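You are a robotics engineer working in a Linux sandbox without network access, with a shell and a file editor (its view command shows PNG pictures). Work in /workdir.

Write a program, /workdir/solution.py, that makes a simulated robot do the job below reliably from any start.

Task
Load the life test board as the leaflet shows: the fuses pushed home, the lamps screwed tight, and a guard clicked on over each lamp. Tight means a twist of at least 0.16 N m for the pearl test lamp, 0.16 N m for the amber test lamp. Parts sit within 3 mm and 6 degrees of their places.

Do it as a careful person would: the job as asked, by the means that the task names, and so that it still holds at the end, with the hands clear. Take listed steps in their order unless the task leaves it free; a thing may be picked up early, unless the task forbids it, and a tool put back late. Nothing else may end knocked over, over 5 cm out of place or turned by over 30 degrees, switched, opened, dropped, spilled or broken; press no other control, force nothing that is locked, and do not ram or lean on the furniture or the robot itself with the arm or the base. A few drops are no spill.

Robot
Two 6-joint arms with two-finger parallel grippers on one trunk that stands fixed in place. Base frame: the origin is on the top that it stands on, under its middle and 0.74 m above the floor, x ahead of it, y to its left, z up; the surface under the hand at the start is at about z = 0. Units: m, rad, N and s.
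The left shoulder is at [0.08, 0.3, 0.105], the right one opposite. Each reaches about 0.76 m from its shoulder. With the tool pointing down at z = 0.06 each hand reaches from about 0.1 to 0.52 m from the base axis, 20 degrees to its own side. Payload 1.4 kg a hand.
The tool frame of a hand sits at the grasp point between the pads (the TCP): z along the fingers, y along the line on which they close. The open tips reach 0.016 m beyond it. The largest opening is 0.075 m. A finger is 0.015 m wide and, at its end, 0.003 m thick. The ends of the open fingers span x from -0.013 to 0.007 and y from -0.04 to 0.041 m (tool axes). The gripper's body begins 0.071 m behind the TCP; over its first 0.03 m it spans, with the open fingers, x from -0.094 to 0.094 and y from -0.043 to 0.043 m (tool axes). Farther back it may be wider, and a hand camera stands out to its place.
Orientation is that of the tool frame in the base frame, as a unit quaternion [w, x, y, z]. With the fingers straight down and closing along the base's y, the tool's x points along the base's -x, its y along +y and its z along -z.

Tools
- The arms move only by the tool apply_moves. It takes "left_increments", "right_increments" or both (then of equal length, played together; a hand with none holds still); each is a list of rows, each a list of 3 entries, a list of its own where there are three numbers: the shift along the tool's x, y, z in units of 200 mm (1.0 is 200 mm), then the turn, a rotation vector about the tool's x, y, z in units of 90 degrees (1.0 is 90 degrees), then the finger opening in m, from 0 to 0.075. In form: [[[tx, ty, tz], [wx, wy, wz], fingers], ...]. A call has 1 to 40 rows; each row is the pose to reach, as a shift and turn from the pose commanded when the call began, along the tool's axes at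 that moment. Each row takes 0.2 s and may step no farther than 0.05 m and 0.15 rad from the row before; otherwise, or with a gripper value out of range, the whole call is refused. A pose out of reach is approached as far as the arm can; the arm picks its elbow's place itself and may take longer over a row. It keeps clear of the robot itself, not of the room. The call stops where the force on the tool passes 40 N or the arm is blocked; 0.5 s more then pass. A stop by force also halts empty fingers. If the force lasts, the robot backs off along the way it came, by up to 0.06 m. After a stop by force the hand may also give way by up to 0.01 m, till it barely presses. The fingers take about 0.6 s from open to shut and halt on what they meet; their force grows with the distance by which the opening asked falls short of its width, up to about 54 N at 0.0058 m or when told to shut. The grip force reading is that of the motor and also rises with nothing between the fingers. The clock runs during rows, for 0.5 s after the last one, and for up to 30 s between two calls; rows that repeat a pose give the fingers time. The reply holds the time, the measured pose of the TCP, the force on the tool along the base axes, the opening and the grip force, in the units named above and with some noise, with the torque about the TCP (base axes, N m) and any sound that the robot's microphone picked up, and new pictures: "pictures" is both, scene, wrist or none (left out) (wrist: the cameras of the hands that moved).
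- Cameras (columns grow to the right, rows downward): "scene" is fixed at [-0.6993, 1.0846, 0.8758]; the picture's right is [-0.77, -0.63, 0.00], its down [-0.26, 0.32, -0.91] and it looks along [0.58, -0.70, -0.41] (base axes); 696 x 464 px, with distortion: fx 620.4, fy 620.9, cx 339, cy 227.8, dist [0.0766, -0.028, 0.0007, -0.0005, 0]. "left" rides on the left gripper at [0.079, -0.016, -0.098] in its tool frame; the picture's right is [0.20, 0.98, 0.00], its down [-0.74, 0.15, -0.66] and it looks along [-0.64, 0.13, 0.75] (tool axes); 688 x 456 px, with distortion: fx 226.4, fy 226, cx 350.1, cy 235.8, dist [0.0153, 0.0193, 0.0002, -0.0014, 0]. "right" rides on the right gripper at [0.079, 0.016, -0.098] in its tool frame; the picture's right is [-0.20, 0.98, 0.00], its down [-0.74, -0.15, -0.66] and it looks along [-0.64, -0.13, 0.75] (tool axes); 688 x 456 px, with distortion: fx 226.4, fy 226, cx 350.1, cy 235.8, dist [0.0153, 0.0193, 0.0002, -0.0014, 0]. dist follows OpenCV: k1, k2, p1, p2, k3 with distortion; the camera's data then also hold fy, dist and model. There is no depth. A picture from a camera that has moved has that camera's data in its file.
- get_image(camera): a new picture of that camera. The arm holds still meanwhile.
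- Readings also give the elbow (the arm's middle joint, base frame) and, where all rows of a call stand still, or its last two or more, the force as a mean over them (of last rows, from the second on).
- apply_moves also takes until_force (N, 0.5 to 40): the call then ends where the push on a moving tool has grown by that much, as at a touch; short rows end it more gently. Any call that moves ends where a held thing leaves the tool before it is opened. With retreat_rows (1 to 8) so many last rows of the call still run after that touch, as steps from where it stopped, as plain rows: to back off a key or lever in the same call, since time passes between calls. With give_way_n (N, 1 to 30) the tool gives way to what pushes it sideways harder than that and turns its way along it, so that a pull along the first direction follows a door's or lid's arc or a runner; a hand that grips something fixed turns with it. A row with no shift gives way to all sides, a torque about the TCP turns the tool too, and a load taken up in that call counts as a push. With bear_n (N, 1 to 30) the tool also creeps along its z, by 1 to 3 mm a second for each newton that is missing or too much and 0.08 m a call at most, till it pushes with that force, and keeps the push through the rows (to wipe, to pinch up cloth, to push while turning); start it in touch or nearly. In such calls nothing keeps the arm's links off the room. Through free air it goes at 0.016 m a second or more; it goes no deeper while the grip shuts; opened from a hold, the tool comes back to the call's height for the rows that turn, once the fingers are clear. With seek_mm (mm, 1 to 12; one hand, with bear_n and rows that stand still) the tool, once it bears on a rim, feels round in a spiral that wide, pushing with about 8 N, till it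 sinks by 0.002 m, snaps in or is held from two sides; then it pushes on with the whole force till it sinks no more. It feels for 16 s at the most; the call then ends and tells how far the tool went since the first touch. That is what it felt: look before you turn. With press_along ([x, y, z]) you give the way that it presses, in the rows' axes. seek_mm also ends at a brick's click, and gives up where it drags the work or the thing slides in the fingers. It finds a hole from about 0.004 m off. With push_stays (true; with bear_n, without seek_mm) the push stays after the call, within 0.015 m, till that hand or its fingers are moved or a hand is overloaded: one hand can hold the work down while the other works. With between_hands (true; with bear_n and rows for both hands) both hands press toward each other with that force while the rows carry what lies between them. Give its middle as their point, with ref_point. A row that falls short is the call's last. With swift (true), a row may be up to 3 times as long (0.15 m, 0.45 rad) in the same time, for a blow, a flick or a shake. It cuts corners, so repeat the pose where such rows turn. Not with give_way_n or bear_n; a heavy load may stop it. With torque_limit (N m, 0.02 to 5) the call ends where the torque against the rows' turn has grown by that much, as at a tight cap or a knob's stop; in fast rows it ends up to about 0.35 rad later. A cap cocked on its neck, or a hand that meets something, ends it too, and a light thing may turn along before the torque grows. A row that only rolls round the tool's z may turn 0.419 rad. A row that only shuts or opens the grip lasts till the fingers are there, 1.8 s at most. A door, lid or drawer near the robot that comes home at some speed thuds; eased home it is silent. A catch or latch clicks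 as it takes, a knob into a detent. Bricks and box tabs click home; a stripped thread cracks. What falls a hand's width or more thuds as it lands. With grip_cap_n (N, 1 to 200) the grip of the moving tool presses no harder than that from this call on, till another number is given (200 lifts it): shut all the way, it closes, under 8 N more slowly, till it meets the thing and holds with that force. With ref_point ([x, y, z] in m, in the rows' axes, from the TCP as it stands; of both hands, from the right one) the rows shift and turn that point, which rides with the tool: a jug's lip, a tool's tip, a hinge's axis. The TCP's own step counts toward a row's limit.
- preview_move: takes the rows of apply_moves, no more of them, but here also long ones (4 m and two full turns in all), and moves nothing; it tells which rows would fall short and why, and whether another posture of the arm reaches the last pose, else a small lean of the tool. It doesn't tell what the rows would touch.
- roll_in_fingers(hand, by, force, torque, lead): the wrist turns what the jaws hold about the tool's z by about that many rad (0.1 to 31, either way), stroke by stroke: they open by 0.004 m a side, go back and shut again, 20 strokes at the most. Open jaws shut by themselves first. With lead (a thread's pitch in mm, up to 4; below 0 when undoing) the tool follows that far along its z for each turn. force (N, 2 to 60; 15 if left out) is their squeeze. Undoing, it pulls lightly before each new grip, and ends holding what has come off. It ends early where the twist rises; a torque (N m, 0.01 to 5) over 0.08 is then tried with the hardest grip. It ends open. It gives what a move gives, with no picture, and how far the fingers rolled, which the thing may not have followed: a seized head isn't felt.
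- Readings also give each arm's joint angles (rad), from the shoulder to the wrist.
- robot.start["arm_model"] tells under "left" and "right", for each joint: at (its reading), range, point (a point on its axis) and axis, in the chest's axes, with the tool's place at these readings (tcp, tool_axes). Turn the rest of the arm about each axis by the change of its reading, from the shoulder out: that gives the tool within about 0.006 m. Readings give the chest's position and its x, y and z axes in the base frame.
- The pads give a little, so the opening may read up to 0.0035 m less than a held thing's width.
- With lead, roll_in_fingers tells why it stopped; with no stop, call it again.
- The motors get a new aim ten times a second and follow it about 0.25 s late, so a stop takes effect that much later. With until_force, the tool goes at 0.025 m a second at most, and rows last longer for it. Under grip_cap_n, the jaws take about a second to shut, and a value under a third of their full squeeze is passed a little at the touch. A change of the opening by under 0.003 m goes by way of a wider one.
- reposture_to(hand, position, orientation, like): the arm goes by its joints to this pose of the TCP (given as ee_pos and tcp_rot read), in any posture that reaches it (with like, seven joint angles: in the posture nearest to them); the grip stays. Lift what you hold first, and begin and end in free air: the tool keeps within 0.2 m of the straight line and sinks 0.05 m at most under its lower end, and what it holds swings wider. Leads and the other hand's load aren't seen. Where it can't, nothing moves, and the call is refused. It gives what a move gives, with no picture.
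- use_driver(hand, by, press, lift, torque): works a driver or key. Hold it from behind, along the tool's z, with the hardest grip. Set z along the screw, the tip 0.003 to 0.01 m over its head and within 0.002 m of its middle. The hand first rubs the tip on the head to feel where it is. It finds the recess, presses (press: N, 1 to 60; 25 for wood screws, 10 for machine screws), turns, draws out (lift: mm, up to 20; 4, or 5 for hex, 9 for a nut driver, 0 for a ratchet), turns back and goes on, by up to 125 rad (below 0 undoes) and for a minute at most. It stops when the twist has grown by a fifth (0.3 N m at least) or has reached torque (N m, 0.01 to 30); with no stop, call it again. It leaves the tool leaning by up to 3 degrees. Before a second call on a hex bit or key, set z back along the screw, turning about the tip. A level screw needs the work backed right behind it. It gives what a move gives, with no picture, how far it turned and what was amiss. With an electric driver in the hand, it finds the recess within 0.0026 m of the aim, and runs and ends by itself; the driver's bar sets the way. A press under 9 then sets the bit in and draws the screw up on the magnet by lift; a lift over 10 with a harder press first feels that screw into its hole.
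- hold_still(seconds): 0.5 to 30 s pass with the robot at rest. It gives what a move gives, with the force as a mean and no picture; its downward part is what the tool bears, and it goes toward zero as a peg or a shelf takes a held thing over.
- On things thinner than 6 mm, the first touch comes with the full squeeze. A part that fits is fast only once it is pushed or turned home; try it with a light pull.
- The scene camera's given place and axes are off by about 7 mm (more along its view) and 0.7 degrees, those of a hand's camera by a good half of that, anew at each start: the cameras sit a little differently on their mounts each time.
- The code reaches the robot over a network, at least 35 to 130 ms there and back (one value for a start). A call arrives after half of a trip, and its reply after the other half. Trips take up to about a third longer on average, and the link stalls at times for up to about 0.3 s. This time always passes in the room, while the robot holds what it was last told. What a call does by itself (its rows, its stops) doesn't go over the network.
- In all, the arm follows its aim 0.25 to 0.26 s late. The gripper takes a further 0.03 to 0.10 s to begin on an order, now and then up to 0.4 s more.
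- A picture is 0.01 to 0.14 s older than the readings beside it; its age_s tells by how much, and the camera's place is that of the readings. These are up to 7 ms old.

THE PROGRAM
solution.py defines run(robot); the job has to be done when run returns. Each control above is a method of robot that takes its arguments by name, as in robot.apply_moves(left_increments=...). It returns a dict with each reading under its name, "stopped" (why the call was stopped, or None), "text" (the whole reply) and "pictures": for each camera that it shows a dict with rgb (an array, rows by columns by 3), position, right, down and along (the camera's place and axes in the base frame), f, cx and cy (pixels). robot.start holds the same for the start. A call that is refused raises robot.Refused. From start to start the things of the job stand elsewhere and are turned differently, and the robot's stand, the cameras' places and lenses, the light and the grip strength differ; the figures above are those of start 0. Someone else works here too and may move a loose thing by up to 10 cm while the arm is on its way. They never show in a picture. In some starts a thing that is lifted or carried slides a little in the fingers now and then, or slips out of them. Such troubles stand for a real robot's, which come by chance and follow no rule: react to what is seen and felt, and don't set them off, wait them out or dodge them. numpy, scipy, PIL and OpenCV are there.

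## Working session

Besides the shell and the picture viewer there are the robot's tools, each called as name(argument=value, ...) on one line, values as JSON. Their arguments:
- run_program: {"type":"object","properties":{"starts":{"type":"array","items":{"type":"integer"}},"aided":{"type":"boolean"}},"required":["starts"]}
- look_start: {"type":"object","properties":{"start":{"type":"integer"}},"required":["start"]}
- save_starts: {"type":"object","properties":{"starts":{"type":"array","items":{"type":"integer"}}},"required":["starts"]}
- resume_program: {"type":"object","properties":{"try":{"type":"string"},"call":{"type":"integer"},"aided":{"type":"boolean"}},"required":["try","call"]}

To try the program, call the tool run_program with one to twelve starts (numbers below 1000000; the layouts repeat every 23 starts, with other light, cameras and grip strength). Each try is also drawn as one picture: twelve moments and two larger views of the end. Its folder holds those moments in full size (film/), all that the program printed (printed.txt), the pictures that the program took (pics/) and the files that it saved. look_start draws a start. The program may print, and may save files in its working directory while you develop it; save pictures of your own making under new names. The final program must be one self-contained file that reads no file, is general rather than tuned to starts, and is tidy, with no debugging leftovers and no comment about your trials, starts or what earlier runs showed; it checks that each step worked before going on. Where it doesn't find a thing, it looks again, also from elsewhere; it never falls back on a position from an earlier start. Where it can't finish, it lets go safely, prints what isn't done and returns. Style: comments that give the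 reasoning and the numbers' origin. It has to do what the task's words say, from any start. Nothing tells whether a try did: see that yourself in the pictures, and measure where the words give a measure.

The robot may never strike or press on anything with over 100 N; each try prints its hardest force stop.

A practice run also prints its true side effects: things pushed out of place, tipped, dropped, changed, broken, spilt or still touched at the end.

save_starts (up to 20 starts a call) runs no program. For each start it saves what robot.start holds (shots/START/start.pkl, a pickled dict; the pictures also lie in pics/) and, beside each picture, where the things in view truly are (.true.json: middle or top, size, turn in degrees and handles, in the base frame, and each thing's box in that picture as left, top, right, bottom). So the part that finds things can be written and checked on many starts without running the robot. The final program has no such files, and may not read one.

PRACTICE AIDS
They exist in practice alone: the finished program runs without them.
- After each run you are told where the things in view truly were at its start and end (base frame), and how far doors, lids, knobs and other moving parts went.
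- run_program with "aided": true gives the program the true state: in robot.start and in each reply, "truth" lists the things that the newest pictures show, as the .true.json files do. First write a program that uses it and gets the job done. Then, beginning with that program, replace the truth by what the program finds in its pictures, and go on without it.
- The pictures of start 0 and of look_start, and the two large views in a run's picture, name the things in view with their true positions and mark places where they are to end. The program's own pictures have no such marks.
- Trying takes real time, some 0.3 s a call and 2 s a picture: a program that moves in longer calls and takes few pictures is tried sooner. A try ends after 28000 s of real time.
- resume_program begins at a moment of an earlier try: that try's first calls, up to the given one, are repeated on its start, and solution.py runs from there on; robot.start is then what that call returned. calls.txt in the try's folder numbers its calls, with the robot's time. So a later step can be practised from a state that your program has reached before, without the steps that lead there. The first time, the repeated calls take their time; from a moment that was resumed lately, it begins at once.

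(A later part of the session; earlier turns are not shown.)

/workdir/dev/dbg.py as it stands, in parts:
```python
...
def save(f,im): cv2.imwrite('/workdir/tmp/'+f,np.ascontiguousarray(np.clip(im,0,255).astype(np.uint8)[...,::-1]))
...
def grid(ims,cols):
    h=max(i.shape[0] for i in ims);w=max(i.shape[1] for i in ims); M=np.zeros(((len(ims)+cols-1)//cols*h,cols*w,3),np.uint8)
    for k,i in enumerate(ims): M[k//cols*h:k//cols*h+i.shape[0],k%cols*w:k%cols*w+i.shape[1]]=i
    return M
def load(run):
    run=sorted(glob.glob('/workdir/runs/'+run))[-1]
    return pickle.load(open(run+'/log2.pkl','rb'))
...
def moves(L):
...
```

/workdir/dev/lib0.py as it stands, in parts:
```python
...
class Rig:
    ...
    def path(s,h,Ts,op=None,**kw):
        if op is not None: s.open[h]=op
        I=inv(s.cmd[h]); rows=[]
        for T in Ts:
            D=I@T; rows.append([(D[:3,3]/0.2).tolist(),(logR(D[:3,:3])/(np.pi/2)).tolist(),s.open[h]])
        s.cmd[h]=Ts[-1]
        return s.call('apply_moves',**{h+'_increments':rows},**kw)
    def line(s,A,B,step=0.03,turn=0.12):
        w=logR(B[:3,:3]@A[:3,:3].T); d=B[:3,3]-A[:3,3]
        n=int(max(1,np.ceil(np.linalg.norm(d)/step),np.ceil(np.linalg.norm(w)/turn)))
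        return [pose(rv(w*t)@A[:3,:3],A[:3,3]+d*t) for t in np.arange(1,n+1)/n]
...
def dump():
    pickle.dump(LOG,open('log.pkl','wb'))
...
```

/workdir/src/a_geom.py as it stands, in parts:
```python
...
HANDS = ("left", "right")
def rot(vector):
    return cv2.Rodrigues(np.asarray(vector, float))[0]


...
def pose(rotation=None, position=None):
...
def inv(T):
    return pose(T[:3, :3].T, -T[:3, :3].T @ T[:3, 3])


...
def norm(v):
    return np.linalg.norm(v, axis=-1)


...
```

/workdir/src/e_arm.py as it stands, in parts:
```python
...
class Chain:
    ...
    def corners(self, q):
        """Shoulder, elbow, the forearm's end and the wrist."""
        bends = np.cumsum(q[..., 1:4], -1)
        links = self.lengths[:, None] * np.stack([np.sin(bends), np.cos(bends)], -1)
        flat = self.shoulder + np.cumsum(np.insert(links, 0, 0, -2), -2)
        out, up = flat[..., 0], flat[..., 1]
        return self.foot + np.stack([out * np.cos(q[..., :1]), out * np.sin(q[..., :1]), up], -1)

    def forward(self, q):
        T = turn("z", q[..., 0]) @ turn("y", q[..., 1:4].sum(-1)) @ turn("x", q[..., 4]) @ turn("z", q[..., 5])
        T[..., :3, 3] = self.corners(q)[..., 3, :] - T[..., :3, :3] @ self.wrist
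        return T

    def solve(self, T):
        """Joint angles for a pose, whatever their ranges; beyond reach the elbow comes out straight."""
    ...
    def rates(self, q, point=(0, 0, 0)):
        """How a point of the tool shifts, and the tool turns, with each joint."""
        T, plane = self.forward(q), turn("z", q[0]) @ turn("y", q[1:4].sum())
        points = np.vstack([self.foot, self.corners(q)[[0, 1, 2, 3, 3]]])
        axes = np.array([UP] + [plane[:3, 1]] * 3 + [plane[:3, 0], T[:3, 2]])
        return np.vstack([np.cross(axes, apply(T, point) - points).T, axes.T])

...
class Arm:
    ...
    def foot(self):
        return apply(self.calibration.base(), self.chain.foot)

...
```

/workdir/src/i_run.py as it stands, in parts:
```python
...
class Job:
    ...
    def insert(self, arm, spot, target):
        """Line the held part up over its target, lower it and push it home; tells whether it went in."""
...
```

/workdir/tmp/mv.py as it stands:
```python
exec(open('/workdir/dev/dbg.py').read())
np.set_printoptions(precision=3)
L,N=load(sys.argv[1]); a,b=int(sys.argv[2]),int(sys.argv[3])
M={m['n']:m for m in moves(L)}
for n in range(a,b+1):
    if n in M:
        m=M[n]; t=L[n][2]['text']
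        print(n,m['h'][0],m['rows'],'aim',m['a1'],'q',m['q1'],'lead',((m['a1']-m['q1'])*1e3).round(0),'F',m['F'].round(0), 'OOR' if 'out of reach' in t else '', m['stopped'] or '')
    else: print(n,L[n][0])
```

```bash
cd /workdir && cat > tmp/lead.py <<'E'
exec(open('/workdir/dev/dbg.py').read())
np.set_printoptions(precision=1)
for run in sys.argv[1:]:
  L,N=load(run)
  M={m['n']:m for m in moves(L)}
  for hand in HANDS:
    segs=[[]]
    for n in range(len(L)):
        if L[n][0]=='reposture_to' and L[n][1]['hand']==hand: segs.append([])
        if n in M and M[n]['h']==hand:
            m=M[n]; r=L[n][2]
            if 'out of reach' in r['text'] or r['stopped']: segs.append([]); continue
            ch=m['chain']; J=ch.rates(m['q1']); F=np.array(r.get(hand+'_mean force',r[hand+'_ft_force']))
            tau=-J.T@np.r_[F,r[hand+'_torque']]
            p=ch.forward(m['a1'])[:3,3]-[0.3,ch.foot[1],0.1]
            A=np.eye(6); A[:3,3:]=-np.array([[0,-p[2],p[1]],[p[2],0,-p[0]],[-p[1],p[0],0]])
            segs[-1].append((m['a1']-m['q1'],tau,np.linalg.solve(ch.rates(m['a1']),A),n,hand+'_mean force' in r))
    segs=[s for s in segs if len(s)>15]
    if not segs: continue
    rows=[];y=[]
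    W=1/np.array([2,2,2,5,5,2.])
    for k,s in enumerate(segs):
        for lead,tau,B,n,_ in s:
            R=np.zeros((6,6+6*len(segs))); R[:,:6]=np.diag(tau); R[:,6+6*k:12+6*k]=-B
            rows.append(R); y.append(lead)
    R=np.array(rows); y=np.array(y)
    x=np.linalg.lstsq((R*W[:,None]).reshape(-1,R.shape[2]),(y*W).ravel(),rcond=None)[0]
    res=y-R@x
    mean=np.array([e[4] for s in segs for e in s])
    print(run,hand,'K',1/x[:6],'res',res[mean].std(0)*1e3,res[~mean].std(0)*1e3,'bias',res.mean(0)*1e3,'lead sd',y.std(0)*1e3)
    for k,s in enumerate(segs): print('    ',s[0][3],len(s),x[6+6*k:12+6*k]*1e3)
E
python3 tmp/lead.py 016_start4 016_start12 016_start17
```

```text
016_start4 left K [ 147.2 -868.8   57.2 -100.   157.6    8.1] res [ 4.2 12.1  6.5  8.1  6.6  9.6] [2.3 4.2 5.4 6.4 3.  7.6] bias [ 0.  -0.5 -0.2  0.1  0.1  0.2] lead sd [ 4.2 10.9 10.2  8.6  5.4 17.6]
     5 98 [-0.7  0.  -0.6 -0.2  5.7 -1.9]
     242 37 [-0.1  0.3 -0.7  2.8  3.6  0.1]
     342 40 [-0.7  0.5 -1.4  4.8  6.5  0.2]
     442 18 [-0.2  0.5 -1.8  5.9  6.2 -1.2]
     496 22 [-0.4  0.1 -2.   3.8  2.1 -0.1]
     520 29 [-0.6  0.3 -1.3  4.5  1.4  3.3]
     551 75 [-1.3  0.1 -1.   2.1  7.4  1.6]
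016_start4 right K [  60.7 -313.6   78.5 -114.6   76.7    7.3] res [ 4.5 17.1 14.1 11.9  8.3  8.1] [4.4 7.9 9.1 4.9 6.9 5.8] bias [-0.  -0.8 -1.5 -1.6 -0.4  0.7] lead sd [ 5.6 16.6 17.4 12.6  7.1  9.8]
     3 78 [ 0.1  1.5 -0.4  6.7  2.9 -0.4]
     275 30 [ -0.2  -1.7  -0.2 -12.2   3.8  -1. ]
     378 59 [-1.1  0.1 -1.  -2.9  4.7  2.9]
016_start12 left K [ 34.5 -25.1  60.9 -99.8 -12.7   5.5] res [ 5.6 10.1  7.8  9.2  8.3  5.5] [0. 0. 0. 0. 0. 0.] bias [ 0.  -1.7 -0.9  1.8 -0.3  1.2] lead sd [ 5.3 10.8 12.2  9.5  7.3 10.1]
     5 21 [-2.1  2.2 -2.5  7.3 11.   2. ]
016_start12 right K [ 228.7  264.9   52.9 -237.7  323.2    8.5] res [ 3.5 10.9  7.4  9.3  6.6  9. ] [2.  4.2 5.7 5.4 3.6 6.6] bias [ 0.  -0.1 -0.3 -1.3 -1.  -0. ] lead sd [ 3.3 10.  11.   8.7  5.8 16.3]
     3 137 [-0.7 -0.5  0.1 -2.5  4.  -0.6]
     220 50 [-1.4 -0.6 -0.7 -5.   8.3 -0.3]
     298 39 [-0.1 -0.  -0.6  0.6  2.1  0.8]
     349 23 [ 0.3  0.5 -1.2 -0.2  1.2  2.9]
     406 53 [-0.4 -0.1 -0.4 -0.8  3.7  1.6]
     487 52 [-1.  -0.1 -0.6  1.   6.6  0.6]
     567 73 [-0.1  0.6 -0.2  3.4  1.4  2.9]
016_start17 left K [ 131.3 -225.1   55.6  -93.8 3161.1    9. ] res [ 3.8 13.5  7.7  9.4  7.6 10. ] [2.8 6.1 5.8 4.5 4.6 7. ] bias [ 0.  -1.3 -0.4  0.2 -1.2 -0.3] lead sd [ 5.  13.6 12.7 10.4  6.1 14.6]
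     5 28 [-0.2 -0.3 -1.1 -1.5  3.1 -2.6]
     60 50 [-0.9  0.4  0.1  5.9  4.5  0.4]
     214 41 [-0.5 -0.  -1.5  4.9  5.3  0.5]
     307 39 [-0.4  0.1 -0.6  5.7  7.  -1.6]
     410 84 [-1.8  0.2 -0.9  0.7 13.9  7. ]
016_start17 right K [  291.6 -1852.4    48.9   -84.4    48.8     9.4] res [ 5.2 15.4 13.9 12.3  8.2  9.9] [3.  8.5 9.7 6.  6.2 7.9] bias [-0.  -0.8  0.5 -1.9  1.   0. ] lead sd [ 5.9 14.5 18.9 12.5  8.  12.7]
     3 105 [-1.3 -1.7 -2.4 -6.1  7.8  2.6]
     340 55 [-0.1 -2.2  0.3 -2.4  6.5 -4.7]
     505 50 [-0.7 -0.8 -1.1 -3.3  5.7  0.1]
     584 29 [-0.5 -0.8 -0.1 -3.   2.3  0.7]
```

```bash
cd /workdir && python3 tmp/mv.py 016_start12 675 684 | cut -c1-200; awk -F'[][ ]' '$2>=676 && $2<=684' runs/016_start12/trace.txt | grep settle| cut -c1-150;  python3 tmp/mv.py 016_start17 46 54 | cut -c1-200; awk -F'[][ ]' '$2>=46 && $2<=54' runs/016_start17/trace.txt | grep settle| cut -c1-150; python3 tmp/mv.py 016_start19 299 307 | cut -c1-200; awk -F'[][ ]' '$2>=299 && $2<=307' runs/016_start19/trace.txt | grep settle| cut -c1-150
```

```text
675 l 1 aim [-0.444 -0.367  1.945  1.074 -0.065 -0.167] q [-0.444 -0.366  1.949  1.073 -0.067 -0.165] lead [ 1. -1. -4.  1.  2. -2.] F [ 1. -0. -0.]  
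676 l 1 aim [-0.444 -0.367  1.945  1.074 -0.065 -0.167] q [-0.446 -0.366  1.949  1.074 -0.067 -0.164] lead [ 2. -1. -4.  1.  2. -3.] F [-1. -0. -0.]  
677 l 1 aim [-0.444 -0.367  1.945  1.074 -0.065 -0.167] q [-0.446 -0.366  1.949  1.074 -0.067 -0.164] lead [ 2. -1. -4.  1.  2. -3.] F [ 0. -0.  1.]  
678 l 4 aim [-0.44  -0.357  1.891  1.125 -0.063 -0.163] q [-0.439 -0.368  1.928  1.106 -0.067 -0.165] lead [ -1.  10. -37.  19.   4.   2.] F [-1.  0. -2.]  
679 preview_move
680 l 20 aim [-0.917  0.454  0.591  1.642 -0.036 -0.128] q [-0.912  0.437  0.604  1.621 -0.043 -0.137] lead [ -5.  18. -13.  21.   7.  10.] F [-0. -0.  1.]  
681 get_image
682 l 4 aim [-0.893  0.382  0.708  1.539 -0.02  -0.113] q [-0.9    0.404  0.71   1.55  -0.03  -0.131] lead [  7. -21.  -2. -12.  10.  17.] F [ 2. -2.  2.]  
683 get_image
684 l 4 aim [-0.896  0.372  0.705  1.539 -0.024 -0.084] q [-0.899  0.396  0.717  1.545 -0.028 -0.101] lead [  3. -24. -12.  -6.   4.  17.] F [ 2. -2.  0.]  
[683 1210s]       settle [-3.7 -1.7 -6.1] [ 0.5  0.6 -0. ] [  6.8 -21.3  -1.6 -11.9   9.7  17.4]
[684 1212s]       settle [-1.6  0.  -4.6] [ 0.7 -0.2 -1.5] [  2.9 -23.7 -11.5  -6.    4.   16.6]
46 l 1 aim [-0.719  0.03   1.82   1.274  0.009  0.793] q [-0.723  0.03   1.823  1.273  0.009  0.794] lead [ 4. -0. -3.  1. -0. -2.] F [-0.  1.  0.]  
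47 l 1 aim [-0.719  0.03   1.82   1.274  0.009  0.793] q [-0.722  0.03   1.822  1.274  0.009  0.792] lead [ 3. -1. -3.  0.  0.  0.] F [-0.  0. -0.]  
48 l 7 aim [-0.71  -0.022  1.619  1.508  0.008  0.807] q [-0.716 -0.011  1.644  1.495  0.009  0.798] lead [  6. -12. -25.  14.  -0.   9.] F [-0. -0. -2.]  
49 get_image
50 preview_move
51 l 12 aim [-1.276  0.803  0.564  1.713  0.027  0.141] q [-1.277  0.763  0.619  1.681  0.019  0.151] lead [  1.  40. -55.  32.   8. -10.] F [-2.  4. -1.]  
52 get_image
53 l 8 aim [-1.279  0.793  0.769  1.537  0.006  0.137] q [-1.277  0.817  0.75   1.551  0.016  0.149] lead [ -2. -24.  19. -13.  -9. -12.] F [ 1. -3.  0.]  
54 get_image
[54 105s]       settle [-1.3 -1.7 -1.3] [ 0.1 -0.  -0.4] [ -2.1 -24.4  19.4 -13.4  -9.2 -12. ]
299 r 4 aim [ 0.928  0.372  1.295  1.447 -0.004 -1.89 ] q [ 0.936  0.346  1.286  1.456 -0.023 -1.893] lead [-8. 26.  9. -9. 19.  4.] F [-0. -0.  0.]  
300 r 4 aim [ 0.93   0.375  1.292  1.449 -0.002 -1.891] q [ 0.938  0.348  1.287  1.457 -0.021 -1.894] lead [-7. 28.  5. -8. 19.  3.] F [-1. -2. -0.]  
301 r 1 aim [ 0.935  0.35   1.289  1.452 -0.02  -1.895] q [ 0.939  0.347  1.287  1.456 -0.022 -1.895] lead [-4.  3.  3. -4.  3. -0.] F [ 0. -0.  0.]  
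302 r 1 aim [ 0.935  0.35   1.289  1.452 -0.02  -1.895] q [ 0.938  0.346  1.287  1.46  -0.023 -1.895] lead [-3.  4.  2. -7.  3.  0.] F [1. 0. 0.]  
303 r 1 aim [ 0.935  0.35   1.289  1.452 -0.02  -1.895] q [ 0.939  0.346  1.287  1.459 -0.023 -1.895] lead [-4.  4.  2. -7.  3. -0.] F [ 0. -0.  1.]  
304 r 35 aim [ 0.727  0.313  1.346  1.423 -0.014  2.058] q [ 0.73   0.326  1.323  1.446 -0.011  2.036] lead [ -3. -13.  23. -23.  -3.  22.] F [2. 0. 1.]  
305 r 1 aim [ 0.728  0.328  1.325  1.441 -0.009  2.035] q [ 0.731  0.325  1.326  1.444 -0.011  2.036] lead [-3.  3. -0. -3.  2. -1.] F [ 2. -1.  0.]  
306 r 1 aim [ 0.728  0.328  1.325  1.441 -0.009  2.035] q [ 0.731  0.325  1.326  1.444 -0.011  2.036] lead [-3.  4. -1. -3.  2. -1.] F [-0. -1. -0.]  
307 r 34 aim [ 0.921  0.33   1.32   1.429 -0.031 -1.949] q [ 0.933  0.35   1.29   1.452 -0.03  -1.932] lead [-12. -20.  30. -23.  -2. -16.] F [1. 2. 1.]  
[299 526s]       settle [-1.3  1.4  1.1] [ 0.2 -0.2 -2. ] [-8.4 25.7  9.3 -8.8 18.7  3.9]
[300 527s]       settle [-1.7  1.2  0.3] [ 0.  -0.2 -1.9] [-7.3 27.5  5.1 -7.6 19.2  2.7]
[307 549s]       settle [-0.5  2.9  1.1] [0.3 0.1 0.1] [-12.3 -19.6  30.2 -22.9  -1.6 -16.1]
```

```bash
cd /workdir && cat > tmp/st.py <<'E'
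exec(open('/workdir/dev/dbg.py').read())
D=[]
for run in sorted(glob.glob('/workdir/runs/'+sys.argv[1])):
    L,N=load(os.path.basename(run)); M={m['n']:m for m in moves(L)}
    S=[int(l[1:].split()[0]) for l in open(run+'/trace.txt') if ' settle ' in l]
    for a,b in zip(S,S[1:]):
        if b==a+1 and b in M:
            m=M[b]; ch=m['chain']; k=a
            while k not in M: k-=1
            D.append(np.r_[m['a0']-m['q0'],m['a1']-m['q0'],m['q1']-m['q0'],norm((ch.corners(m['q1'])[3]-ch.foot)[:2]),M[k]['q1']-M[k]['q0'],m['q0'],int(run.split('start')[1]),b,m['h']=='left'])
D=np.array(D); np.save('/workdir/tmp/st.npy',D); print(D.shape)
ims=[]
for j in range(6):
    im=np.full((400,400,3),255,np.uint8)
    for g in range(-40,41,10):
        cv2.line(im,(200+g*5,0),(200+g*5,400),(220,220,220) if g else (0,0,0)); cv2.line(im,(0,200+g*5),(400,200+g*5),(220,220,220) if g else (0,0,0))
    for d in D:
        c=(255,0,0) if d[18]>0.4 else (0,150,0) if d[18]>0.28 else (0,0,255)
        cv2.circle(im,(int(200+d[6+j]*5e3),int(200-d[12+j]*5e3)),1,c,-1)
    ims.append(im)
save('m.png',grid(ims,3))
E
python3 tmp/st.py '016_*'
```

```text
(1094, 34)
```

View /workdir/tmp/m.png

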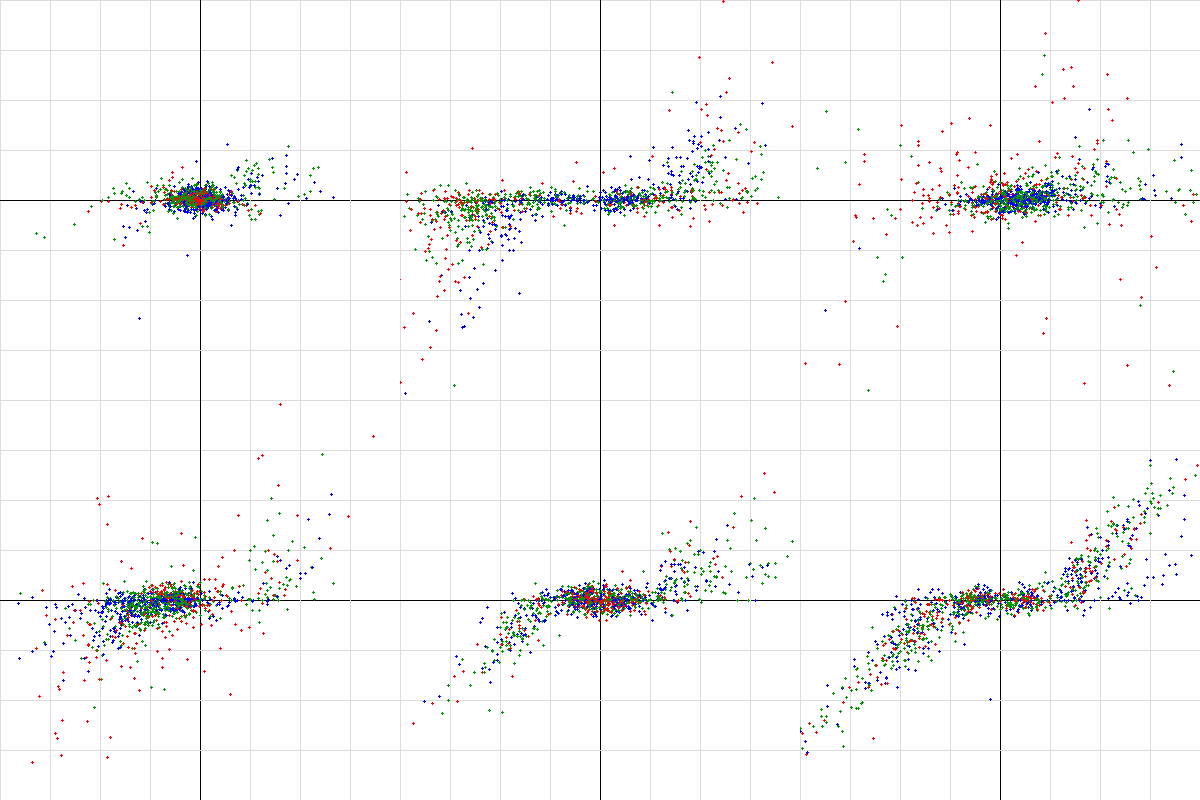

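```bash
cd /workdir && cat > tmp/sq.py <<'E'
import numpy as np,sys
np.set_printoptions(precision=0,suppress=True,linewidth=200)
D=np.load('/workdir/tmp/st.npy')
for s,a in [(12,684),(17,55),(19,308),(21,492),(7,442)]:
    print('start',s)
    for d in D[(D[:,31]==s)&(D[:,32]>=a-1)&(D[:,32]<a+6)]:
        print(int(d[32]),'r%.2f'%d[18],'lead0',d[1:4]*1e3,'-> given',d[7:10]*1e3,'step',d[13:16]*1e3,'end',(d[7:10]-d[13:16])*1e3)
E
python3 tmp/sq.py; for p in "12 683" "17 54" "19 307"; do set -- $p; awk -F'[][ ]' -v a=$2 '$2>=a && $2<=a+6' runs/016_start$1/trace.txt | grep settle| cut -c1-80; done
```

```text
start 12
684 r0.38 lead0 [-21.  -2. -12.] -> given [-31.  -5. -12.] step [-8.  7. -6.] end [-24. -12.  -6.]
685 r0.38 lead0 [-24. -12.  -6.] -> given [-27. -11. -11.] step [-12.   2.  -9.] end [-15. -12.  -2.]
686 r0.38 lead0 [-15. -12.  -2.] -> given [-19.   9.   0.] step [-5. 29. -3.] end [-14. -20.   3.]
687 r0.38 lead0 [-14. -20.   3.] -> given [-28. -16. -20.] step [-13.  -2. -16.] end [-16. -14.  -4.]
688 r0.38 lead0 [-16. -14.  -4.] -> given [-10.   8.  -1.] step [-1. 25. -0.] end [ -9. -17.  -1.]
start 17
55 r0.47 lead0 [-24.  19. -13.] -> given [-14.  10.  20.] step [1. 4. 8.] end [-15.   5.  12.]
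56 r0.47 lead0 [-15.   5.  12.] -> given [ -8. -31.   8.] step [ -0. -20.  -0.] end [ -8. -11.   8.]
57 r0.47 lead0 [ -8. -11.   8.] -> given [30. -8. 26.] step [10.  5. 10.] end [ 21. -13.  16.]
58 r0.47 lead0 [ 21. -13.  16.] -> given [ 13. -32.  19.] step [  3. -33.  17.] end [10.  1.  3.]
start 19
308 r0.36 lead0 [-20.  30. -23.] -> given [22. 19. 14.] step [ 2.  1. 20.] end [20. 19. -6.]
309 r0.37 lead0 [20. 19. -6.] -> given [ 29. -26.  -6.] step [ 14. -38.   7.] end [ 15.  12. -12.]
310 r0.37 lead0 [ 15.  12. -12.] -> given [32.  8. 25.] step [11.  0. 29.] end [21.  8. -5.]
start 21
491 r0.41 lead0 [-18.  -6. -12.] -> given [-30.  -9. -19.] step [-14.   9. -12.] end [-16. -18.  -7.]
492 r0.40 lead0 [-16. -18.  -7.] -> given [-22. -16. -14.] step [-9. -3. -3.] end [-13. -12. -11.]
493 r0.40 lead0 [-13. -12. -11.] -> given [-6.  9. -7.] step [-1. 33. -8.] end [ -5. -24.   1.]
494 r0.40 lead0 [ -5. -24.   1.] -> given [-32. -20. -28.] step [-15.  -2. -17.] end [-17. -18. -11.]
495 r0.40 lead0 [-17. -18. -11.] -> given [-8.  7. -7.] step [-2. 23. -5.] end [ -6. -16.  -1.]
start 7
442 r0.44 lead0 [33. -0. -8.] -> given [-26.  -6. -14.] step [-23.   7. -13.] end [ -3. -13.  -0.]
443 r0.44 lead0 [ -3. -13.  -0.] -> given [ 44. -14.  -7.] step [ 3.  2. -4.] end [ 41. -16.  -2.]
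444 r0.44 lead0 [ 41. -16.  -2.] -> given [ 43. -15.   1.] step [ 3.  2. -1.] end [ 40. -17.   2.]
445 r0.44 lead0 [ 40. -17.   2.] -> given [ 26.  13. -13.] step [ -0.  20. -11.] end [26. -8. -2.]
[683 1210s]       settle [-3.7 -1.7 -6.1] [ 0.5  0.6 -0. ] [  6.8 -21.3  -1.6 -1
[684 1212s]       settle [-1.6  0.  -4.6] [ 0.7 -0.2 -1.5] [  2.9 -23.7 -11.5  -
[685 1213s]       settle [ 1.  -1.2  0.8] [ 0.1 -1.1 -1.9] [  1.3 -15.2 -12.   -
[686 1215s]       settle [-3.   3.  -5.7] [ 0.9 -0.3 -2. ] [  0.6 -13.9 -20.    
[687 1216s]       settle [ 0.6 -1.5  1.4] [-0.4 -1.4 -1.9] [  0.3 -15.7 -13.8  -
[688 1218s]       settle [-2.9  3.1 -6.2] [ 0.7 -0.6 -1.9] [  0.6  -9.2 -16.7  -
[54 105s]       settle [-1.3 -1.7 -1.3] [ 0.1 -0.  -0.4] [ -2.1 -24.4  19.4 -13.
[55 106s]       settle [-1.2  1.4 -2.2] [ 0.9 -0.1 -0.3] [ -0.5 -15.1   5.3  11.
[56 108s]       settle [ 1.  -3.2  2.3] [-0.2 -0.6 -0.3] [  0.1  -8.3 -10.7   8.
[57 109s]       settle [-0.8  0.7 -2.2] [ 1.1  0.  -0.1] [  1.8  20.5 -13.3  15.
[58 111s]       settle [ 0.4 -2.7  4.5] [ 0.4 -0.3 -0.5] [ 3.5 10.3  0.7  2.5 -3
[307 549s]       settle [-0.5  2.9  1.1] [0.3 0.1 0.1] [-12.3 -19.6  30.2 -22.9 
[308 550s]       settle [-3.5 -1.3  0.1] [-0.9  0.7 -0.2] [-10.   20.5  18.6  -6
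[309 552s]       settle [1.1 5.2 5.2] [-0.2 -0.1 -0. ] [ -9.1  15.3  11.6 -12.4 
[310 553s]       settle [-2.7 -1.4  1.3] [-2.3  0.9 -0.7] [-7.5 21.5  8.1 -4.5 1
```

```bash
cd /workdir && cat > tmp/kf0.py <<'E'
exec(open('/workdir/dev/dbg.py').read())
out={}
for run in sorted(glob.glob('/workdir/runs/'+sys.argv[1])):
    L,N=load(os.path.basename(run)); M={m['n']:m for m in moves(L)}
    lines=open(run+'/trace.txt').readlines()
    S={int(l[1:].split()[0]) for l in lines if ' settle ' in l}
    touch={int(l[1:].split()[0]) for l in lines if any(w in l for w in(' lowered',' pressed',' touched',' stroke',' twist',' pulled'))}
    for hand in HANDS:
        ev=[]
        for n in range(len(L)):
            if L[n][0]=='reposture_to' and L[n][1]['hand']==hand: ev.append(None)
            if n in M and M[n]['h']==hand:
                m=M[n]; r=L[n][2]; ch=m['chain']; rows=L[n][1][hand+'_increments']
                A=np.vstack([m['a0'],ch.solve(ch.forward(m['a0'])@np.array([pose(rot(np.array(x[1])*np.pi/2),np.array(x[0])*.2) for x in rows]))])
                # backlash model: how far each joint slid in its last direction
                q=m['q0']*1; run_=np.zeros(6); off=m['a0']-m['q0']-np.clip(m['a0']-m['q0'],-SLACK,SLACK); speed=np.zeros(6)
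                for a in A[1:]-off:
                    d=np.clip(q,a-SLACK,a+SLACK)-q; run_=np.where(d*run_<0,0,run_)+d; q=q+d; speed=np.where(np.abs(d)>1e-5,np.abs(d),speed)
                tight=np.abs(A[-1]-off-q)>0.95*SLACK
                run_=run_*tight
                st=n in S and n-1 in S
                if st: run_=m['q1']-m['q0']
                free=n not in touch and m['rows']>2 and not r['stopped'] and 'out of reach' not in r['text']
                p=ch.forward(m['a1'])[:3,3]
                c=ch.corners(m['q1']); tip=ch.forward(m['q1'])[:3,3]; rad=norm((np.vstack([c,tip])-ch.foot)[:,:2])*np.sign((np.vstack([c,tip])-ch.foot)[:,:2]@[np.cos(m['q1'][0]),np.sin(m['q1'][0])])
                ev.append(dict(n=n,free=free,st=st,run=run_,speed=speed,lead=m['a1']-m['q1'],given=m['a1']-m['q0'],J=ch.rates(m['a1']),p=p,rad=rad,q=m['q1'],held=m['fingers']==0))
        out[os.path.basename(run),hand]=ev
pickle.dump(out,open('/workdir/tmp/kf.pkl','wb'))
E
python3 tmp/kf0.py '016_*'
cat > tmp/kf1.py <<'E'
import pickle,numpy as np,sys
np.set_printoptions(precision=1,suppress=True,linewidth=200)
D=pickle.load(open('/workdir/tmp/kf.pkl','rb'))
SLACK=np.array([0.008,0.015,0.013,0.012,0.010,0.015])
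def go(r0=(1.2e-3,4e-3),q0=(1e-4,3e-4),R=(2.5,4.5,3.5,3.5,3,4),short=0.85,mid=2e-3,wq=1e-4,dump=None,least=0.008):
    res=[]
    for key,ev in D.items():
        x=np.r_[np.zeros(6),SLACK,np.zeros(6)]; P=np.diag(np.r_[np.zeros(6),0.4*SLACK,[mid]*6]**2); p=None
        for e in ev:
            if e is None:
                x[:6]=0; P[:6]=0; P[:,:6]=0; P[:6,:6]=np.diag(np.repeat(r0,3)**2); p=None; continue
            if p is not None:
                d=e['p']-p; F=np.eye(18); F[:3,3:6]=-np.array([[0,-d[2],d[1]],[d[2],0,-d[0]],[-d[1],d[0],0]]); x=F@x; P=F@P@F.T
            p=e['p']; P[:6,:6]+=np.diag(np.repeat(q0,3)**2); P[6:12,6:12]+=np.eye(6)*wq**2
            if not e['free']: continue
            use=np.abs(e['run'])>least
            if not use.any(): continue
            f=np.sign(e['run'])*[1,0.45+2.2*e['rad'][3],1,1,1,1]*(short if e['st'] else 1)
            H=np.c_[-np.linalg.inv(e['J']),np.diag(f),np.eye(6)]
            v=e['lead']-H@x
            res.append(np.r_[np.where(use,v,np.nan),e['st'],e['run'],e['speed'],e['rad'],e['q'],e['held']])
            H=H[use]; S=H@P@H.T+np.diag((np.array(R)[use]*1e-3)**2); K=P@H.T@np.linalg.inv(S)
            x=x+K@np.clip(v[use],-3*np.sqrt(np.diag(S)),3*np.sqrt(np.diag(S))); P=P-K@H@P
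        if dump: print(key,x[6:12]*1e3,x[12:]*1e3)
    res=np.array(res); st=res[:,6]>0
    return res,np.r_[np.sqrt(np.nanmean(res[~st,:6]**2,0)),np.nan,np.sqrt(np.nanmean(res[st,:6]**2,0))]*1e3
if __name__=='__main__':
    print('no E',go(r0=(0,0),q0=(0,0),wq=1e-3)[1])
    print('base',go(dump=1)[1])
    for q0 in((0,0),(3e-4,3e-4),(1e-4,1e-3),(3e-4,1e-3)): print(q0,go(q0=q0)[1])
    for r0 in((.5e-3,4e-3),(1.2e-3,1e-3),(2e-3,8e-3)): print(r0,go(r0=r0)[1])
    for s in(0.7,1): print(s,go(short=s)[1])
E
OMP_NUM_THREADS=1 python3 tmp/kf1.py
```

```text
no E [ 6.8  7.3 11.6  7.7  7.2  6.3  nan  8.1 10.2 39.7 15.9  5.1  4.8]
('016_start0', 'left') [ 7.7 12.2 11.8 10.1  9.5 11. ] [-0.1 -0.4 -1.1 -0.7  0.1  0.8]
('016_start0', 'right') [ 4.3 14.3 15.8 13.   7.7 12.5] [-0.7 -1.7 -3.4  0.1  0.6 -0. ]
('016_start1', 'left') [ 6.  12.4 15.9 12.2 10.7  9.9] [ 0.   1.4 -2.6 -1.3  1.4  1.2]
('016_start1', 'right') [ 5.1 14.4 16.  13.4  8.  13. ] [-0.5 -0.9 -1.7 -1.3 -1.6 -1. ]
('016_start10', 'left') [ 8.1 11.3 15.7 13.1 12.7 12. ] [ 0.7 -2.9 -0.4 -1.6 -0.2  1.2]
('016_start10', 'right') [ 4.3 13.4 16.6 12.5  9.3  9.1] [-1.  -1.3 -3.6  1.7 -0.4 -0.5]
('016_start12', 'left') [ 5.  13.5 12.4 12.4  7.1 12. ] [-1.2 -2.5 -2.3 -0.2 -0.1 -1. ]
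('016_start12', 'right') [ 2.3 11.1 16.5 13.5  9.8 10.2] [-0.3 -1.2 -3.4  0.4 -0.4 -0.7]
('016_start13', 'left') [ 3.4 13.3 17.6 13.   9.2 10.4] [ 0.2 -0.6 -2.4  1.  -2.3  0.5]
('016_start13', 'right') [ 6.5 15.3 17.  12.8  8.   9.9] [-1.4 -0.4 -3.   0.8 -0.9  2.1]
('016_start14', 'left') [ 5.4 11.3 16.  12.4  9.9 11.2] [ 0.3 -2.7 -0.4 -0.   0.8 -1.9]
('016_start14', 'right') [ 6.5 14.8 15.6 10.6  9.7 11.1] [-0.6 -1.4 -2.3  0.3 -1.   0.9]
('016_start16', 'left') [ 4.  12.6 16.1 11.2  9.2 12.6] [-0.1  0.5 -1.3 -0.4  0.2  1.6]
('016_start16', 'right') [ 6.4 12.4 13.4  9.3  9.8 10.5] [-0.6  1.4 -0.3 -1.6  1.   0. ]
('016_start17', 'left') [ 5.3 13.9 15.6 14.7  5.2 10.2] [ 0.8 -1.3 -0.7 -0.5  0.1 -0.4]
('016_start17', 'right') [ 5.1 14.4 15.7 12.8 10.8 11.8] [ 0.7 -1.2 -3.2  0.5  1.   0.8]
('016_start19', 'left') [ 5.7 12.8 14.9 12.5  8.9 11.2] [-2.5 -0.6  1.  -1.5 -0.3  2. ]
('016_start19', 'right') [ 2.3 15.  15.5 14.1 12.1 10.7] [ 0.3 -0.9 -2.6 -0.5 -0.6  0.8]
('016_start21', 'left') [ 4.1 11.4 16.  13.3 11.2  8.3] [ 1.1 -1.5 -2.2  0.2 -2.2 -0.6]
('016_start21', 'right') [ 5.1 15.4 13.6 11.7  9.4  9.1] [-1.6 -1.  -2.2 -1.2  1.   1.2]
('016_start4', 'left') [ 7.4 14.1 15.9 12.2 10.1 11. ] [ 0.1 -2.4 -0.7 -1.2 -0.4 -0.4]
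('016_start4', 'right') [ 5.7 13.7 16.2 14.7  6.7 11.8] [-1.  -0.9 -0.6 -2.1  0.5  0.6]
('016_start7', 'left') [ 4.4 13.5 17.9 11.3  6.  11.5] [-0.3 -1.3 -0.5 -1.7 -1.2 -0.6]
('016_start7', 'right') [ 3.8 15.6 14.8  9.2  8.3 11.1] [ 0.3 -0.5 -2.1 -1.1  3.4  0.4]
base [ 5.9  6.2  8.7  6.3  6.1  5.9  nan  9.5  6.8 19.   7.8  4.2  4. ]
(0, 0) [ 6.   6.8 10.1  6.9  6.1  6.   nan  8.3  8.9 32.3 12.8  4.4  4.3]
(0.0003, 0.0003) [ 5.9  6.2  8.5  6.3  6.   6.   nan 10.3  6.9 14.2  7.7  4.1  4. ]
(0.0001, 0.001) [ 5.9  6.3  8.5  6.4  6.2  6.   nan  9.8  7.  15.   7.8  4.2  4. ]
(0.0003, 0.001) [ 6.   6.2  8.4  6.4  6.   6.   nan 10.6  7.  14.3  8.2  4.   4. ]
(0.0005, 0.004) [ 5.8  6.2  8.7  6.3  6.1  5.8  nan  9.5  6.8 18.9  7.8  4.2  4. ]
(0.0012, 0.001) [ 5.9  6.2  8.7  6.3  6.1  5.8  nan  9.5  6.9 19.2  7.8  4.   4. ]
(0.002, 0.008) [ 6.1  6.3  8.8  6.4  6.4  6.   nan  9.5  6.8 18.9  7.8  4.3  4.1]
0.7 [ 5.9  6.3  8.8  6.3  6.1  5.9  nan  9.2  7.1 17.8  7.5  4.9  4.4]
1 [ 5.9  6.3  8.7  6.3  6.1  5.9  nan  9.9  7.2 20.3  8.3  3.8  4.2]
```

```bash
cd /workdir && cat > tmp/j.py <<'E'
exec(open('/workdir/dev/dbg.py').read())
np.set_printoptions(precision=3)
L,N=load(sys.argv[1]); a,b=int(sys.argv[2]),int(sys.argv[3])
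M={m['n']:m for m in moves(L)}
for n in range(a,b+1):
    if n in M:
        m=M[n]; r=L[n][2]; h=m['h']; ja=np.array(r[h+'_joint angles'])[[1,3,4]]
        print(n,m['rows'],'t',r['time_s'],'aim',m['a1'][1:4],'q',m['q1'][1:4],'read-q',ja-m['q1'][1:4],'lead',((m['a1']-m['q1'])*1e3).round(0)[1:4],'F',r.get(h+'_mean force'),r[h+'_torque'])
    else: print(n,L[n][0])
E
python3 tmp/j.py 016_start12 668 696; python3 tmp/j.py 016_start21 486 502
```

```text
668 16 t 1189.9 aim [-0.258  1.461  1.712] q [-0.265  1.482  1.699] read-q [-0.002  0.242 -0.242] lead [  7. -21.  13.] F [0.04, 1.54, -1.76] [-0.01, 0.0, -0.02]
669 preview_move
670 15 t 1193.7 aim [-0.462  1.812  1.303] q [-0.456  1.806  1.315] read-q [ 0.002  0.24  -0.24 ] lead [ -6.   5. -12.] F [1.03, -0.47, 1.13] [0.05, 0.05, 0.0]
671 get_image
672 8 t 1196.4 aim [-0.351  1.952  1.07 ] q [-0.359  1.949  1.079] read-q [-0.001  0.24  -0.239] lead [ 8.  4. -9.] F [0.02, -0.28, 0.81] [0.01, 0.02, 0.07]
673 get_image
674 4 t 1198.1 aim [-0.378  1.949  1.062] q [-0.367  1.95   1.073] read-q [-0.001  0.24  -0.24 ] lead [-10.  -1. -10.] F [0.7, -0.39, 0.87] [0.03, 0.03, -0.02]
675 1 t 1198.9 aim [-0.367  1.945  1.074] q [-0.366  1.949  1.073] read-q [-0.002  0.241 -0.24 ] lead [-1. -4.  1.] F None [0.01, 0.03, -0.03]
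676 1 t 1200.8 aim [-0.367  1.945  1.074] q [-0.366  1.949  1.074] read-q [-0.002  0.241 -0.241] lead [-1. -4.  1.] F [-0.09, -0.07, 0.06] [0.02, 0.01, -0.02]
677 1 t 1201.6 aim [-0.367  1.945  1.074] q [-0.366  1.949  1.074] read-q [-0.002  0.241 -0.241] lead [-1. -4.  1.] F [0.04, 0.01, 0.68] [0.0, 0.02, 0.0]
678 4 t 1203.1 aim [-0.357  1.891  1.125] q [-0.368  1.928  1.106] read-q [-0.     0.241 -0.24 ] lead [ 10. -37.  19.] F [-1.55, 0.53, -1.5] [0.0, -0.01, 0.03]
679 preview_move
680 20 t 1208.1 aim [0.454 0.591 1.642] q [0.437 0.604 1.621] read-q [-0.004  0.246 -0.244] lead [ 18. -13.  21.] F [0.18, -0.05, 0.15] [-0.01, -0.04, 0.06]
681 get_image
682 4 t 1210.0 aim [0.382 0.708 1.539] q [0.404 0.71  1.55 ] read-q [-0.003  0.243 -0.243] lead [-21.  -2. -12.] F [1.05, -2.62, 1.13] [0.03, 0.03, 0.03]
683 get_image
684 4 t 1211.9 aim [0.372 0.705 1.539] q [0.396 0.717 1.545] read-q [-0.002  0.243 -0.243] lead [-24. -12.  -6.] F [1.33, -2.15, 1.11] [-0.02, 0.03, 0.01]
685 4 t 1213.3 aim [0.369 0.706 1.534] q [0.384 0.718 1.536] read-q [-0.004  0.245 -0.244] lead [-15. -12.  -2.] F [1.22, -1.92, 1.14] [-0.01, 0.0, 0.02]
686 4 t 1214.8 aim [0.365 0.727 1.536] q [0.378 0.747 1.533] read-q [ 0.001  0.241 -0.241] lead [-14. -20.   3.] F [1.87, -2.38, 1.73] [0.0, 0.0, 0.03]
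687 4 t 1216.3 aim [0.35  0.731 1.513] q [0.366 0.745 1.517] read-q [-0.001  0.243 -0.243] lead [-16. -14.  -4.] F [1.21, -2.13, 1.12] [0.0, 0.01, 0.0]
688 4 t 1217.7 aim [0.356 0.754 1.515] q [0.365 0.77  1.516] read-q [-0.     0.242 -0.242] lead [ -9. -17.  -1.] F [1.5, -2.08, 1.39] [0.04, 0.02, 0.04]
689 reposture_to
690 4 t 1220.1 aim [0.365 0.77  1.516] q [0.364 0.773 1.514] read-q [ 0.001  0.239 -0.24 ] lead [ 1. -3.  2.] F [0.09, -0.2, -0.1] [-0.01, 0.0, -0.01]
691 preview_move
692 13 t 1223.6 aim [0.452 0.587 1.646] q [0.432 0.587 1.627] read-q [ 0.001  0.24  -0.239] lead [20. -0. 19.] F [0.35, 0.07, 0.44] [-0.04, 0.02, 0.02]
693 get_image
694 6 t 1225.9 aim [0.385 0.692 1.551] q [0.412 0.674 1.575] read-q [-0.     0.241 -0.24 ] lead [-27.  18. -24.] F [1.5, -2.17, 0.8] [0.0, -0.01, 0.03]
695 get_image
696 4 t 1227.5 aim [0.389 0.682 1.561] q [0.411 0.675 1.575] read-q [ 0.001  0.241 -0.242] lead [-22.   7. -13.] F [1.04, -1.58, 0.81] [0.0, -0.04, 0.0]
486 preview_move
487 14 t 869.8 aim [0.541 0.865 1.572] q [0.523 0.894 1.585] read-q [-0.003  0.244 -0.243] lead [ 18. -29. -13.] F [-1.55, -2.31, -1.39] [0.02, 0.04, 0.02]
488 get_image
489 5 t 871.5 aim [0.483 0.971 1.516] q [0.501 0.977 1.528] read-q [ 0.     0.239 -0.24 ] lead [-18.  -6. -12.] F [1.67, 2.64, 0.57] [-0.06, -0.01, -0.02]
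490 get_image
491 4 t 873.3 aim [0.47  0.968 1.509] q [0.487 0.986 1.516] read-q [ 0.     0.239 -0.238] lead [-16. -18.  -7.] F [1.16, 1.85, 0.5] [-0.04, 0.02, -0.04]
492 4 t 874.7 aim [0.464 0.97  1.501] q [0.478 0.983 1.513] read-q [-0.002  0.242 -0.242] lead [-13. -12. -11.] F [1.88, 2.32, 0.58] [-0.03, -0.02, -0.04]
493 4 t 876.0 aim [0.472 0.992 1.506] q [0.476 1.016 1.505] read-q [-0.     0.241 -0.24 ] lead [ -5. -24.   1.] F [1.41, 1.56, 0.6] [0.0, -0.02, 0.0]
494 4 t 877.4 aim [0.444 0.996 1.477] q [0.461 1.014 1.488] read-q [-0.002  0.243 -0.242] lead [-17. -18. -11.] F [1.34, 1.5, 0.73] [0.0, -0.02, 0.0]
495 4 t 878.8 aim [0.453 1.021 1.481] q [0.459 1.037 1.482] read-q [-0.002  0.241 -0.239] lead [ -6. -16.  -1.] F [1.56, 2.0, 0.45] [-0.06, 0.01, -0.05]
496 reposture_to
497 4 t 880.9 aim [0.459 1.037 1.482] q [0.46  1.037 1.482] read-q [-0.001  0.241 -0.239] lead [-0. -0.  0.] F [0.1, 0.03, -0.29] [0.0, 0.02, -0.01]
498 preview_move
499 10 t 883.5 aim [0.523 0.885 1.558] q [0.508 0.899 1.574] read-q [-0.002  0.242 -0.241] lead [ 14. -14. -16.] F [-1.81, -1.76, -1.64] [-0.02, 0.03, -0.02]
500 get_image
501 5 t 885.3 aim [0.482 0.969 1.515] q [0.503 0.961 1.525] read-q [ 0.001  0.238 -0.239] lead [-21.   9. -10.] F [1.79, 2.01, 0.7] [-0.05, 0.04, -0.01]
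502 get_image
```

```bash
cd /workdir && cat > tmp/kf2.py <<'E'
import sys; sys.path.insert(0,'/workdir/tmp')
from kf1 import *
res,_=go(q0=(2e-4,3e-4))
st=res[:,6]>0
for j in range(6):
    v=res[:,j]*np.sign(res[:,7+j])*1e3; sp=res[:,13+j]; run=np.abs(res[:,7+j]); ok=~np.isnan(v)
    s='j%d speed '%j
    for a,b in((0,.004),(.004,.01),(.01,.02),(.02,.04),(.04,.08),(.08,1)):
        k=ok&~st&(sp>a)&(sp<=b)&(run>0.02)
        if k.sum()>5: s+=' %.3f:%5.1f±%.1f(%d)'%(a,np.median(v[k]),1.48*np.median(np.abs(v[k]-np.median(v[k]))),k.sum())
    print(s); s='   settle'
    for a,b in((0,.012),(.012,.02),(.02,1)):
        k=ok&st&(run>a)&(run<=b)
        if k.sum()>3: s+=' %.3f:%5.1f±%.1f(%d)'%(a,np.median(v[k]),1.48*np.median(np.abs(v[k]-np.median(v[k]))),k.sum())
    print(s)
E
OMP_NUM_THREADS=1 python3 tmp/kf2.py
```

```text
j0 speed  0.000: -0.7±5.4(96) 0.004:  1.9±3.5(44) 0.010:  0.5±3.2(33) 0.020:  0.4±5.1(88) 0.040: -0.7±4.1(105) 0.080: -0.5±6.7(232)
   settle 0.000: -2.2±5.8(7)
j1 speed  0.000:  0.4±4.1(86) 0.004:  1.1±4.5(217) 0.010:  1.2±4.5(400) 0.020:  0.2±5.8(359) 0.040: -2.2±6.1(178) 0.080: -1.8±7.0(65)
   settle 0.000:  0.3±4.2(68) 0.012:  1.1±6.4(44) 0.020: -1.4±7.1(27)
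j2 speed  0.000: -0.2±6.4(24) 0.004:  0.2±6.2(118) 0.010:  0.0±5.5(312) 0.020:  1.0±6.0(727) 0.040:  0.6±6.0(438) 0.080:  2.7±9.6(91)
   settle 0.000: -5.6±5.1(34) 0.012: -8.1±6.2(18) 0.020:-14.1±14.7(38)
j3 speed  0.000: -1.5±4.3(145) 0.004: -0.5±4.2(217) 0.010:  0.1±4.2(216) 0.020:  0.7±4.9(427) 0.040:  1.6±5.3(523) 0.080:  3.4±7.6(36)
   settle 0.000: -0.3±4.2(58) 0.012: -3.4±8.3(36) 0.020:  0.2±7.3(22)
j4 speed  0.000: -1.5±3.2(151) 0.004: -0.1±5.4(70) 0.010:  0.9±4.3(31) 0.020:  2.9±5.4(15)
   settle 0.000:  1.8±3.1(51) 0.012:  1.7±3.2(30) 0.020:  4.6±2.6(15)
j5 speed  0.000: -1.3±4.8(85) 0.004: -2.7±5.5(55) 0.010: -1.3±6.0(57) 0.020: -0.1±5.8(55) 0.040: -0.1±7.2(64) 0.080:  1.9±3.8(430)
   settle 0.000:  0.2±3.0(108) 0.012:  0.2±3.9(119) 0.020:  0.4±3.8(64)
```

```bash
cd /workdir && cat > tmp/kf3.py <<'E'
import pickle,numpy as np,sys
np.set_printoptions(precision=1,suppress=True,linewidth=200)
D=pickle.load(open('/workdir/tmp/kf.pkl','rb'))
SLACK=np.array([0.006,0.0135,0.0155,0.012,0.0095,0.011])
def go(r0=(1.0e-3,3e-3),q0=(2e-4,3e-4),R=3,short=(1,1,0.55,.85,1,.85),lw=0,lo=0,L=0.2,least=0.007,W=0.25,move=True):
    res=[]
    for key,ev in D.items():
        x=np.r_[np.zeros(6),SLACK,np.zeros(12)]; P=np.diag(np.r_[np.zeros(6),W*SLACK,[lw]*6,[lo]*6]**2); p=None; q=None
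        for e in ev:
            if e is None:
                x[:6]=0; P[:6]=0; P[:,:6]=0; P[:6,:6]=np.diag(np.repeat(r0,3)**2); p=None; continue
            F=np.eye(24)
            if p is not None and move:
                d=e['p']-p;  F[:3,3:6]=-np.array([[0,-d[2],d[1]],[d[2],0,-d[0]],[-d[1],d[0],0]])
            fade=np.tile(np.exp(-np.maximum(np.abs(e['run']),0 if q is None else np.abs(e['q']-q))/L),2); q=e['q']; F[12:,12:]=np.diag(fade)
            x=F@x; P=F@P@F.T; P[12:,12:]+=np.diag((1-fade**2)*np.repeat([lw,lo],6)**2)
            p=e['p']; P[:6,:6]+=np.diag(np.repeat(q0,3)**2)
            if not e['free']: continue
            use=np.abs(e['run'])>least
            if not use.any(): continue
            f=np.sign(e['run'])*[1,0.45+2.2*e['rad'][3],1,1,1,1]*(np.array(short) if e['st'] else 1)
            H=np.c_[-np.linalg.inv(e['J']),np.diag(f),np.diag(f),np.eye(6)]
            v=e['lead']-H@x
            res.append(np.r_[np.where(use,v,np.nan),e['st']])
            H=H[use]; S=H@P@H.T+np.eye(use.sum())*(R*1e-3)**2; K=P@H.T@np.linalg.inv(S)
            x=x+K@np.clip(v[use],-3*np.sqrt(np.diag(S)),3*np.sqrt(np.diag(S))); P=P-K@H@P
    res=np.array(res); st=res[:,6]>0
    return np.r_[np.nanmean(np.abs(res[~st,:6]),0),np.nan,np.nanmean(np.abs(res[st,:6]),0)]*1e3
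print('noE',go(r0=(0,0),q0=(0,0)))
print('base',go())
print('nomove',go(move=False))
print('W0',go(W=0))
for kw in [dict(lw=4e-3),dict(lo=4e-3),dict(lw=3e-3,lo=3e-3),dict(lw=4e-3,L=.05),dict(lo=4e-3,L=.05),dict(lw=4e-3,L=1),dict(lo=4e-3,L=1),dict(R=5),dict(R=5,q0=(4e-4,3e-4)),dict(R=5,q0=(4e-4,2e-3))]: print(kw,go(**kw))
E
OMP_NUM_THREADS=1 python3 tmp/kf3.py
```

```text
noE [ 4.3  5.   7.4  5.   4.6  4.2  nan  5.8  7.3 27.4 10.4  3.9  3.2]
base [4.3 4.6 5.9 4.6 4.1 4.3 nan 6.4 4.8 9.  5.2 2.9 3. ]
nomove [ 4.5  4.7  6.1  4.8  4.   4.3  nan  6.5  5.  10.3  5.5  2.9  3. ]
W0 [4.4 4.6 5.8 4.6 4.2 4.3 nan 7.1 4.8 9.  5.4 2.7 3. ]
{'lw': 0.004} [4.3 4.7 5.9 4.5 4.2 4.2 nan 6.3 5.1 8.5 5.4 2.8 3.2]
{'lo': 0.004} [4.2 4.6 5.9 4.6 4.2 4.3 nan 7.  5.  8.9 5.4 2.6 3.2]
{'lw': 0.003, 'lo': 0.003} [4.2 4.6 5.8 4.5 4.  4.2 nan 5.7 4.8 8.7 5.5 2.6 3.1]
{'lw': 0.004, 'L': 0.05} [4.2 4.6 5.8 4.5 4.1 4.2 nan 5.5 5.  8.7 5.4 2.7 3.1]
{'lo': 0.004, 'L': 0.05} [4.2 4.5 5.8 4.6 4.1 4.2 nan 6.9 5.  8.9 5.4 2.7 3.1]
{'lw': 0.004, 'L': 1} [4.3 4.7 5.9 4.5 4.2 4.2 nan 6.9 5.  8.5 5.4 2.8 3.2]
{'lo': 0.004, 'L': 1} [4.2 4.6 5.9 4.7 4.3 4.4 nan 6.8 5.  9.2 5.3 2.6 3.2]
{'R': 5} [4.2 4.5 5.8 4.5 4.  4.1 nan 6.5 4.7 9.  5.3 2.8 3. ]
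{'R': 5, 'q0': (0.0004, 0.0003)} [4.2 4.5 5.9 4.6 4.  4.2 nan 6.8 4.9 8.8 5.4 2.8 3. ]
{'R': 5, 'q0': (0.0004, 0.002)} [4.3 4.6 6.  4.7 4.2 4.3 nan 6.5 5.  8.9 5.7 2.9 3.2]
```

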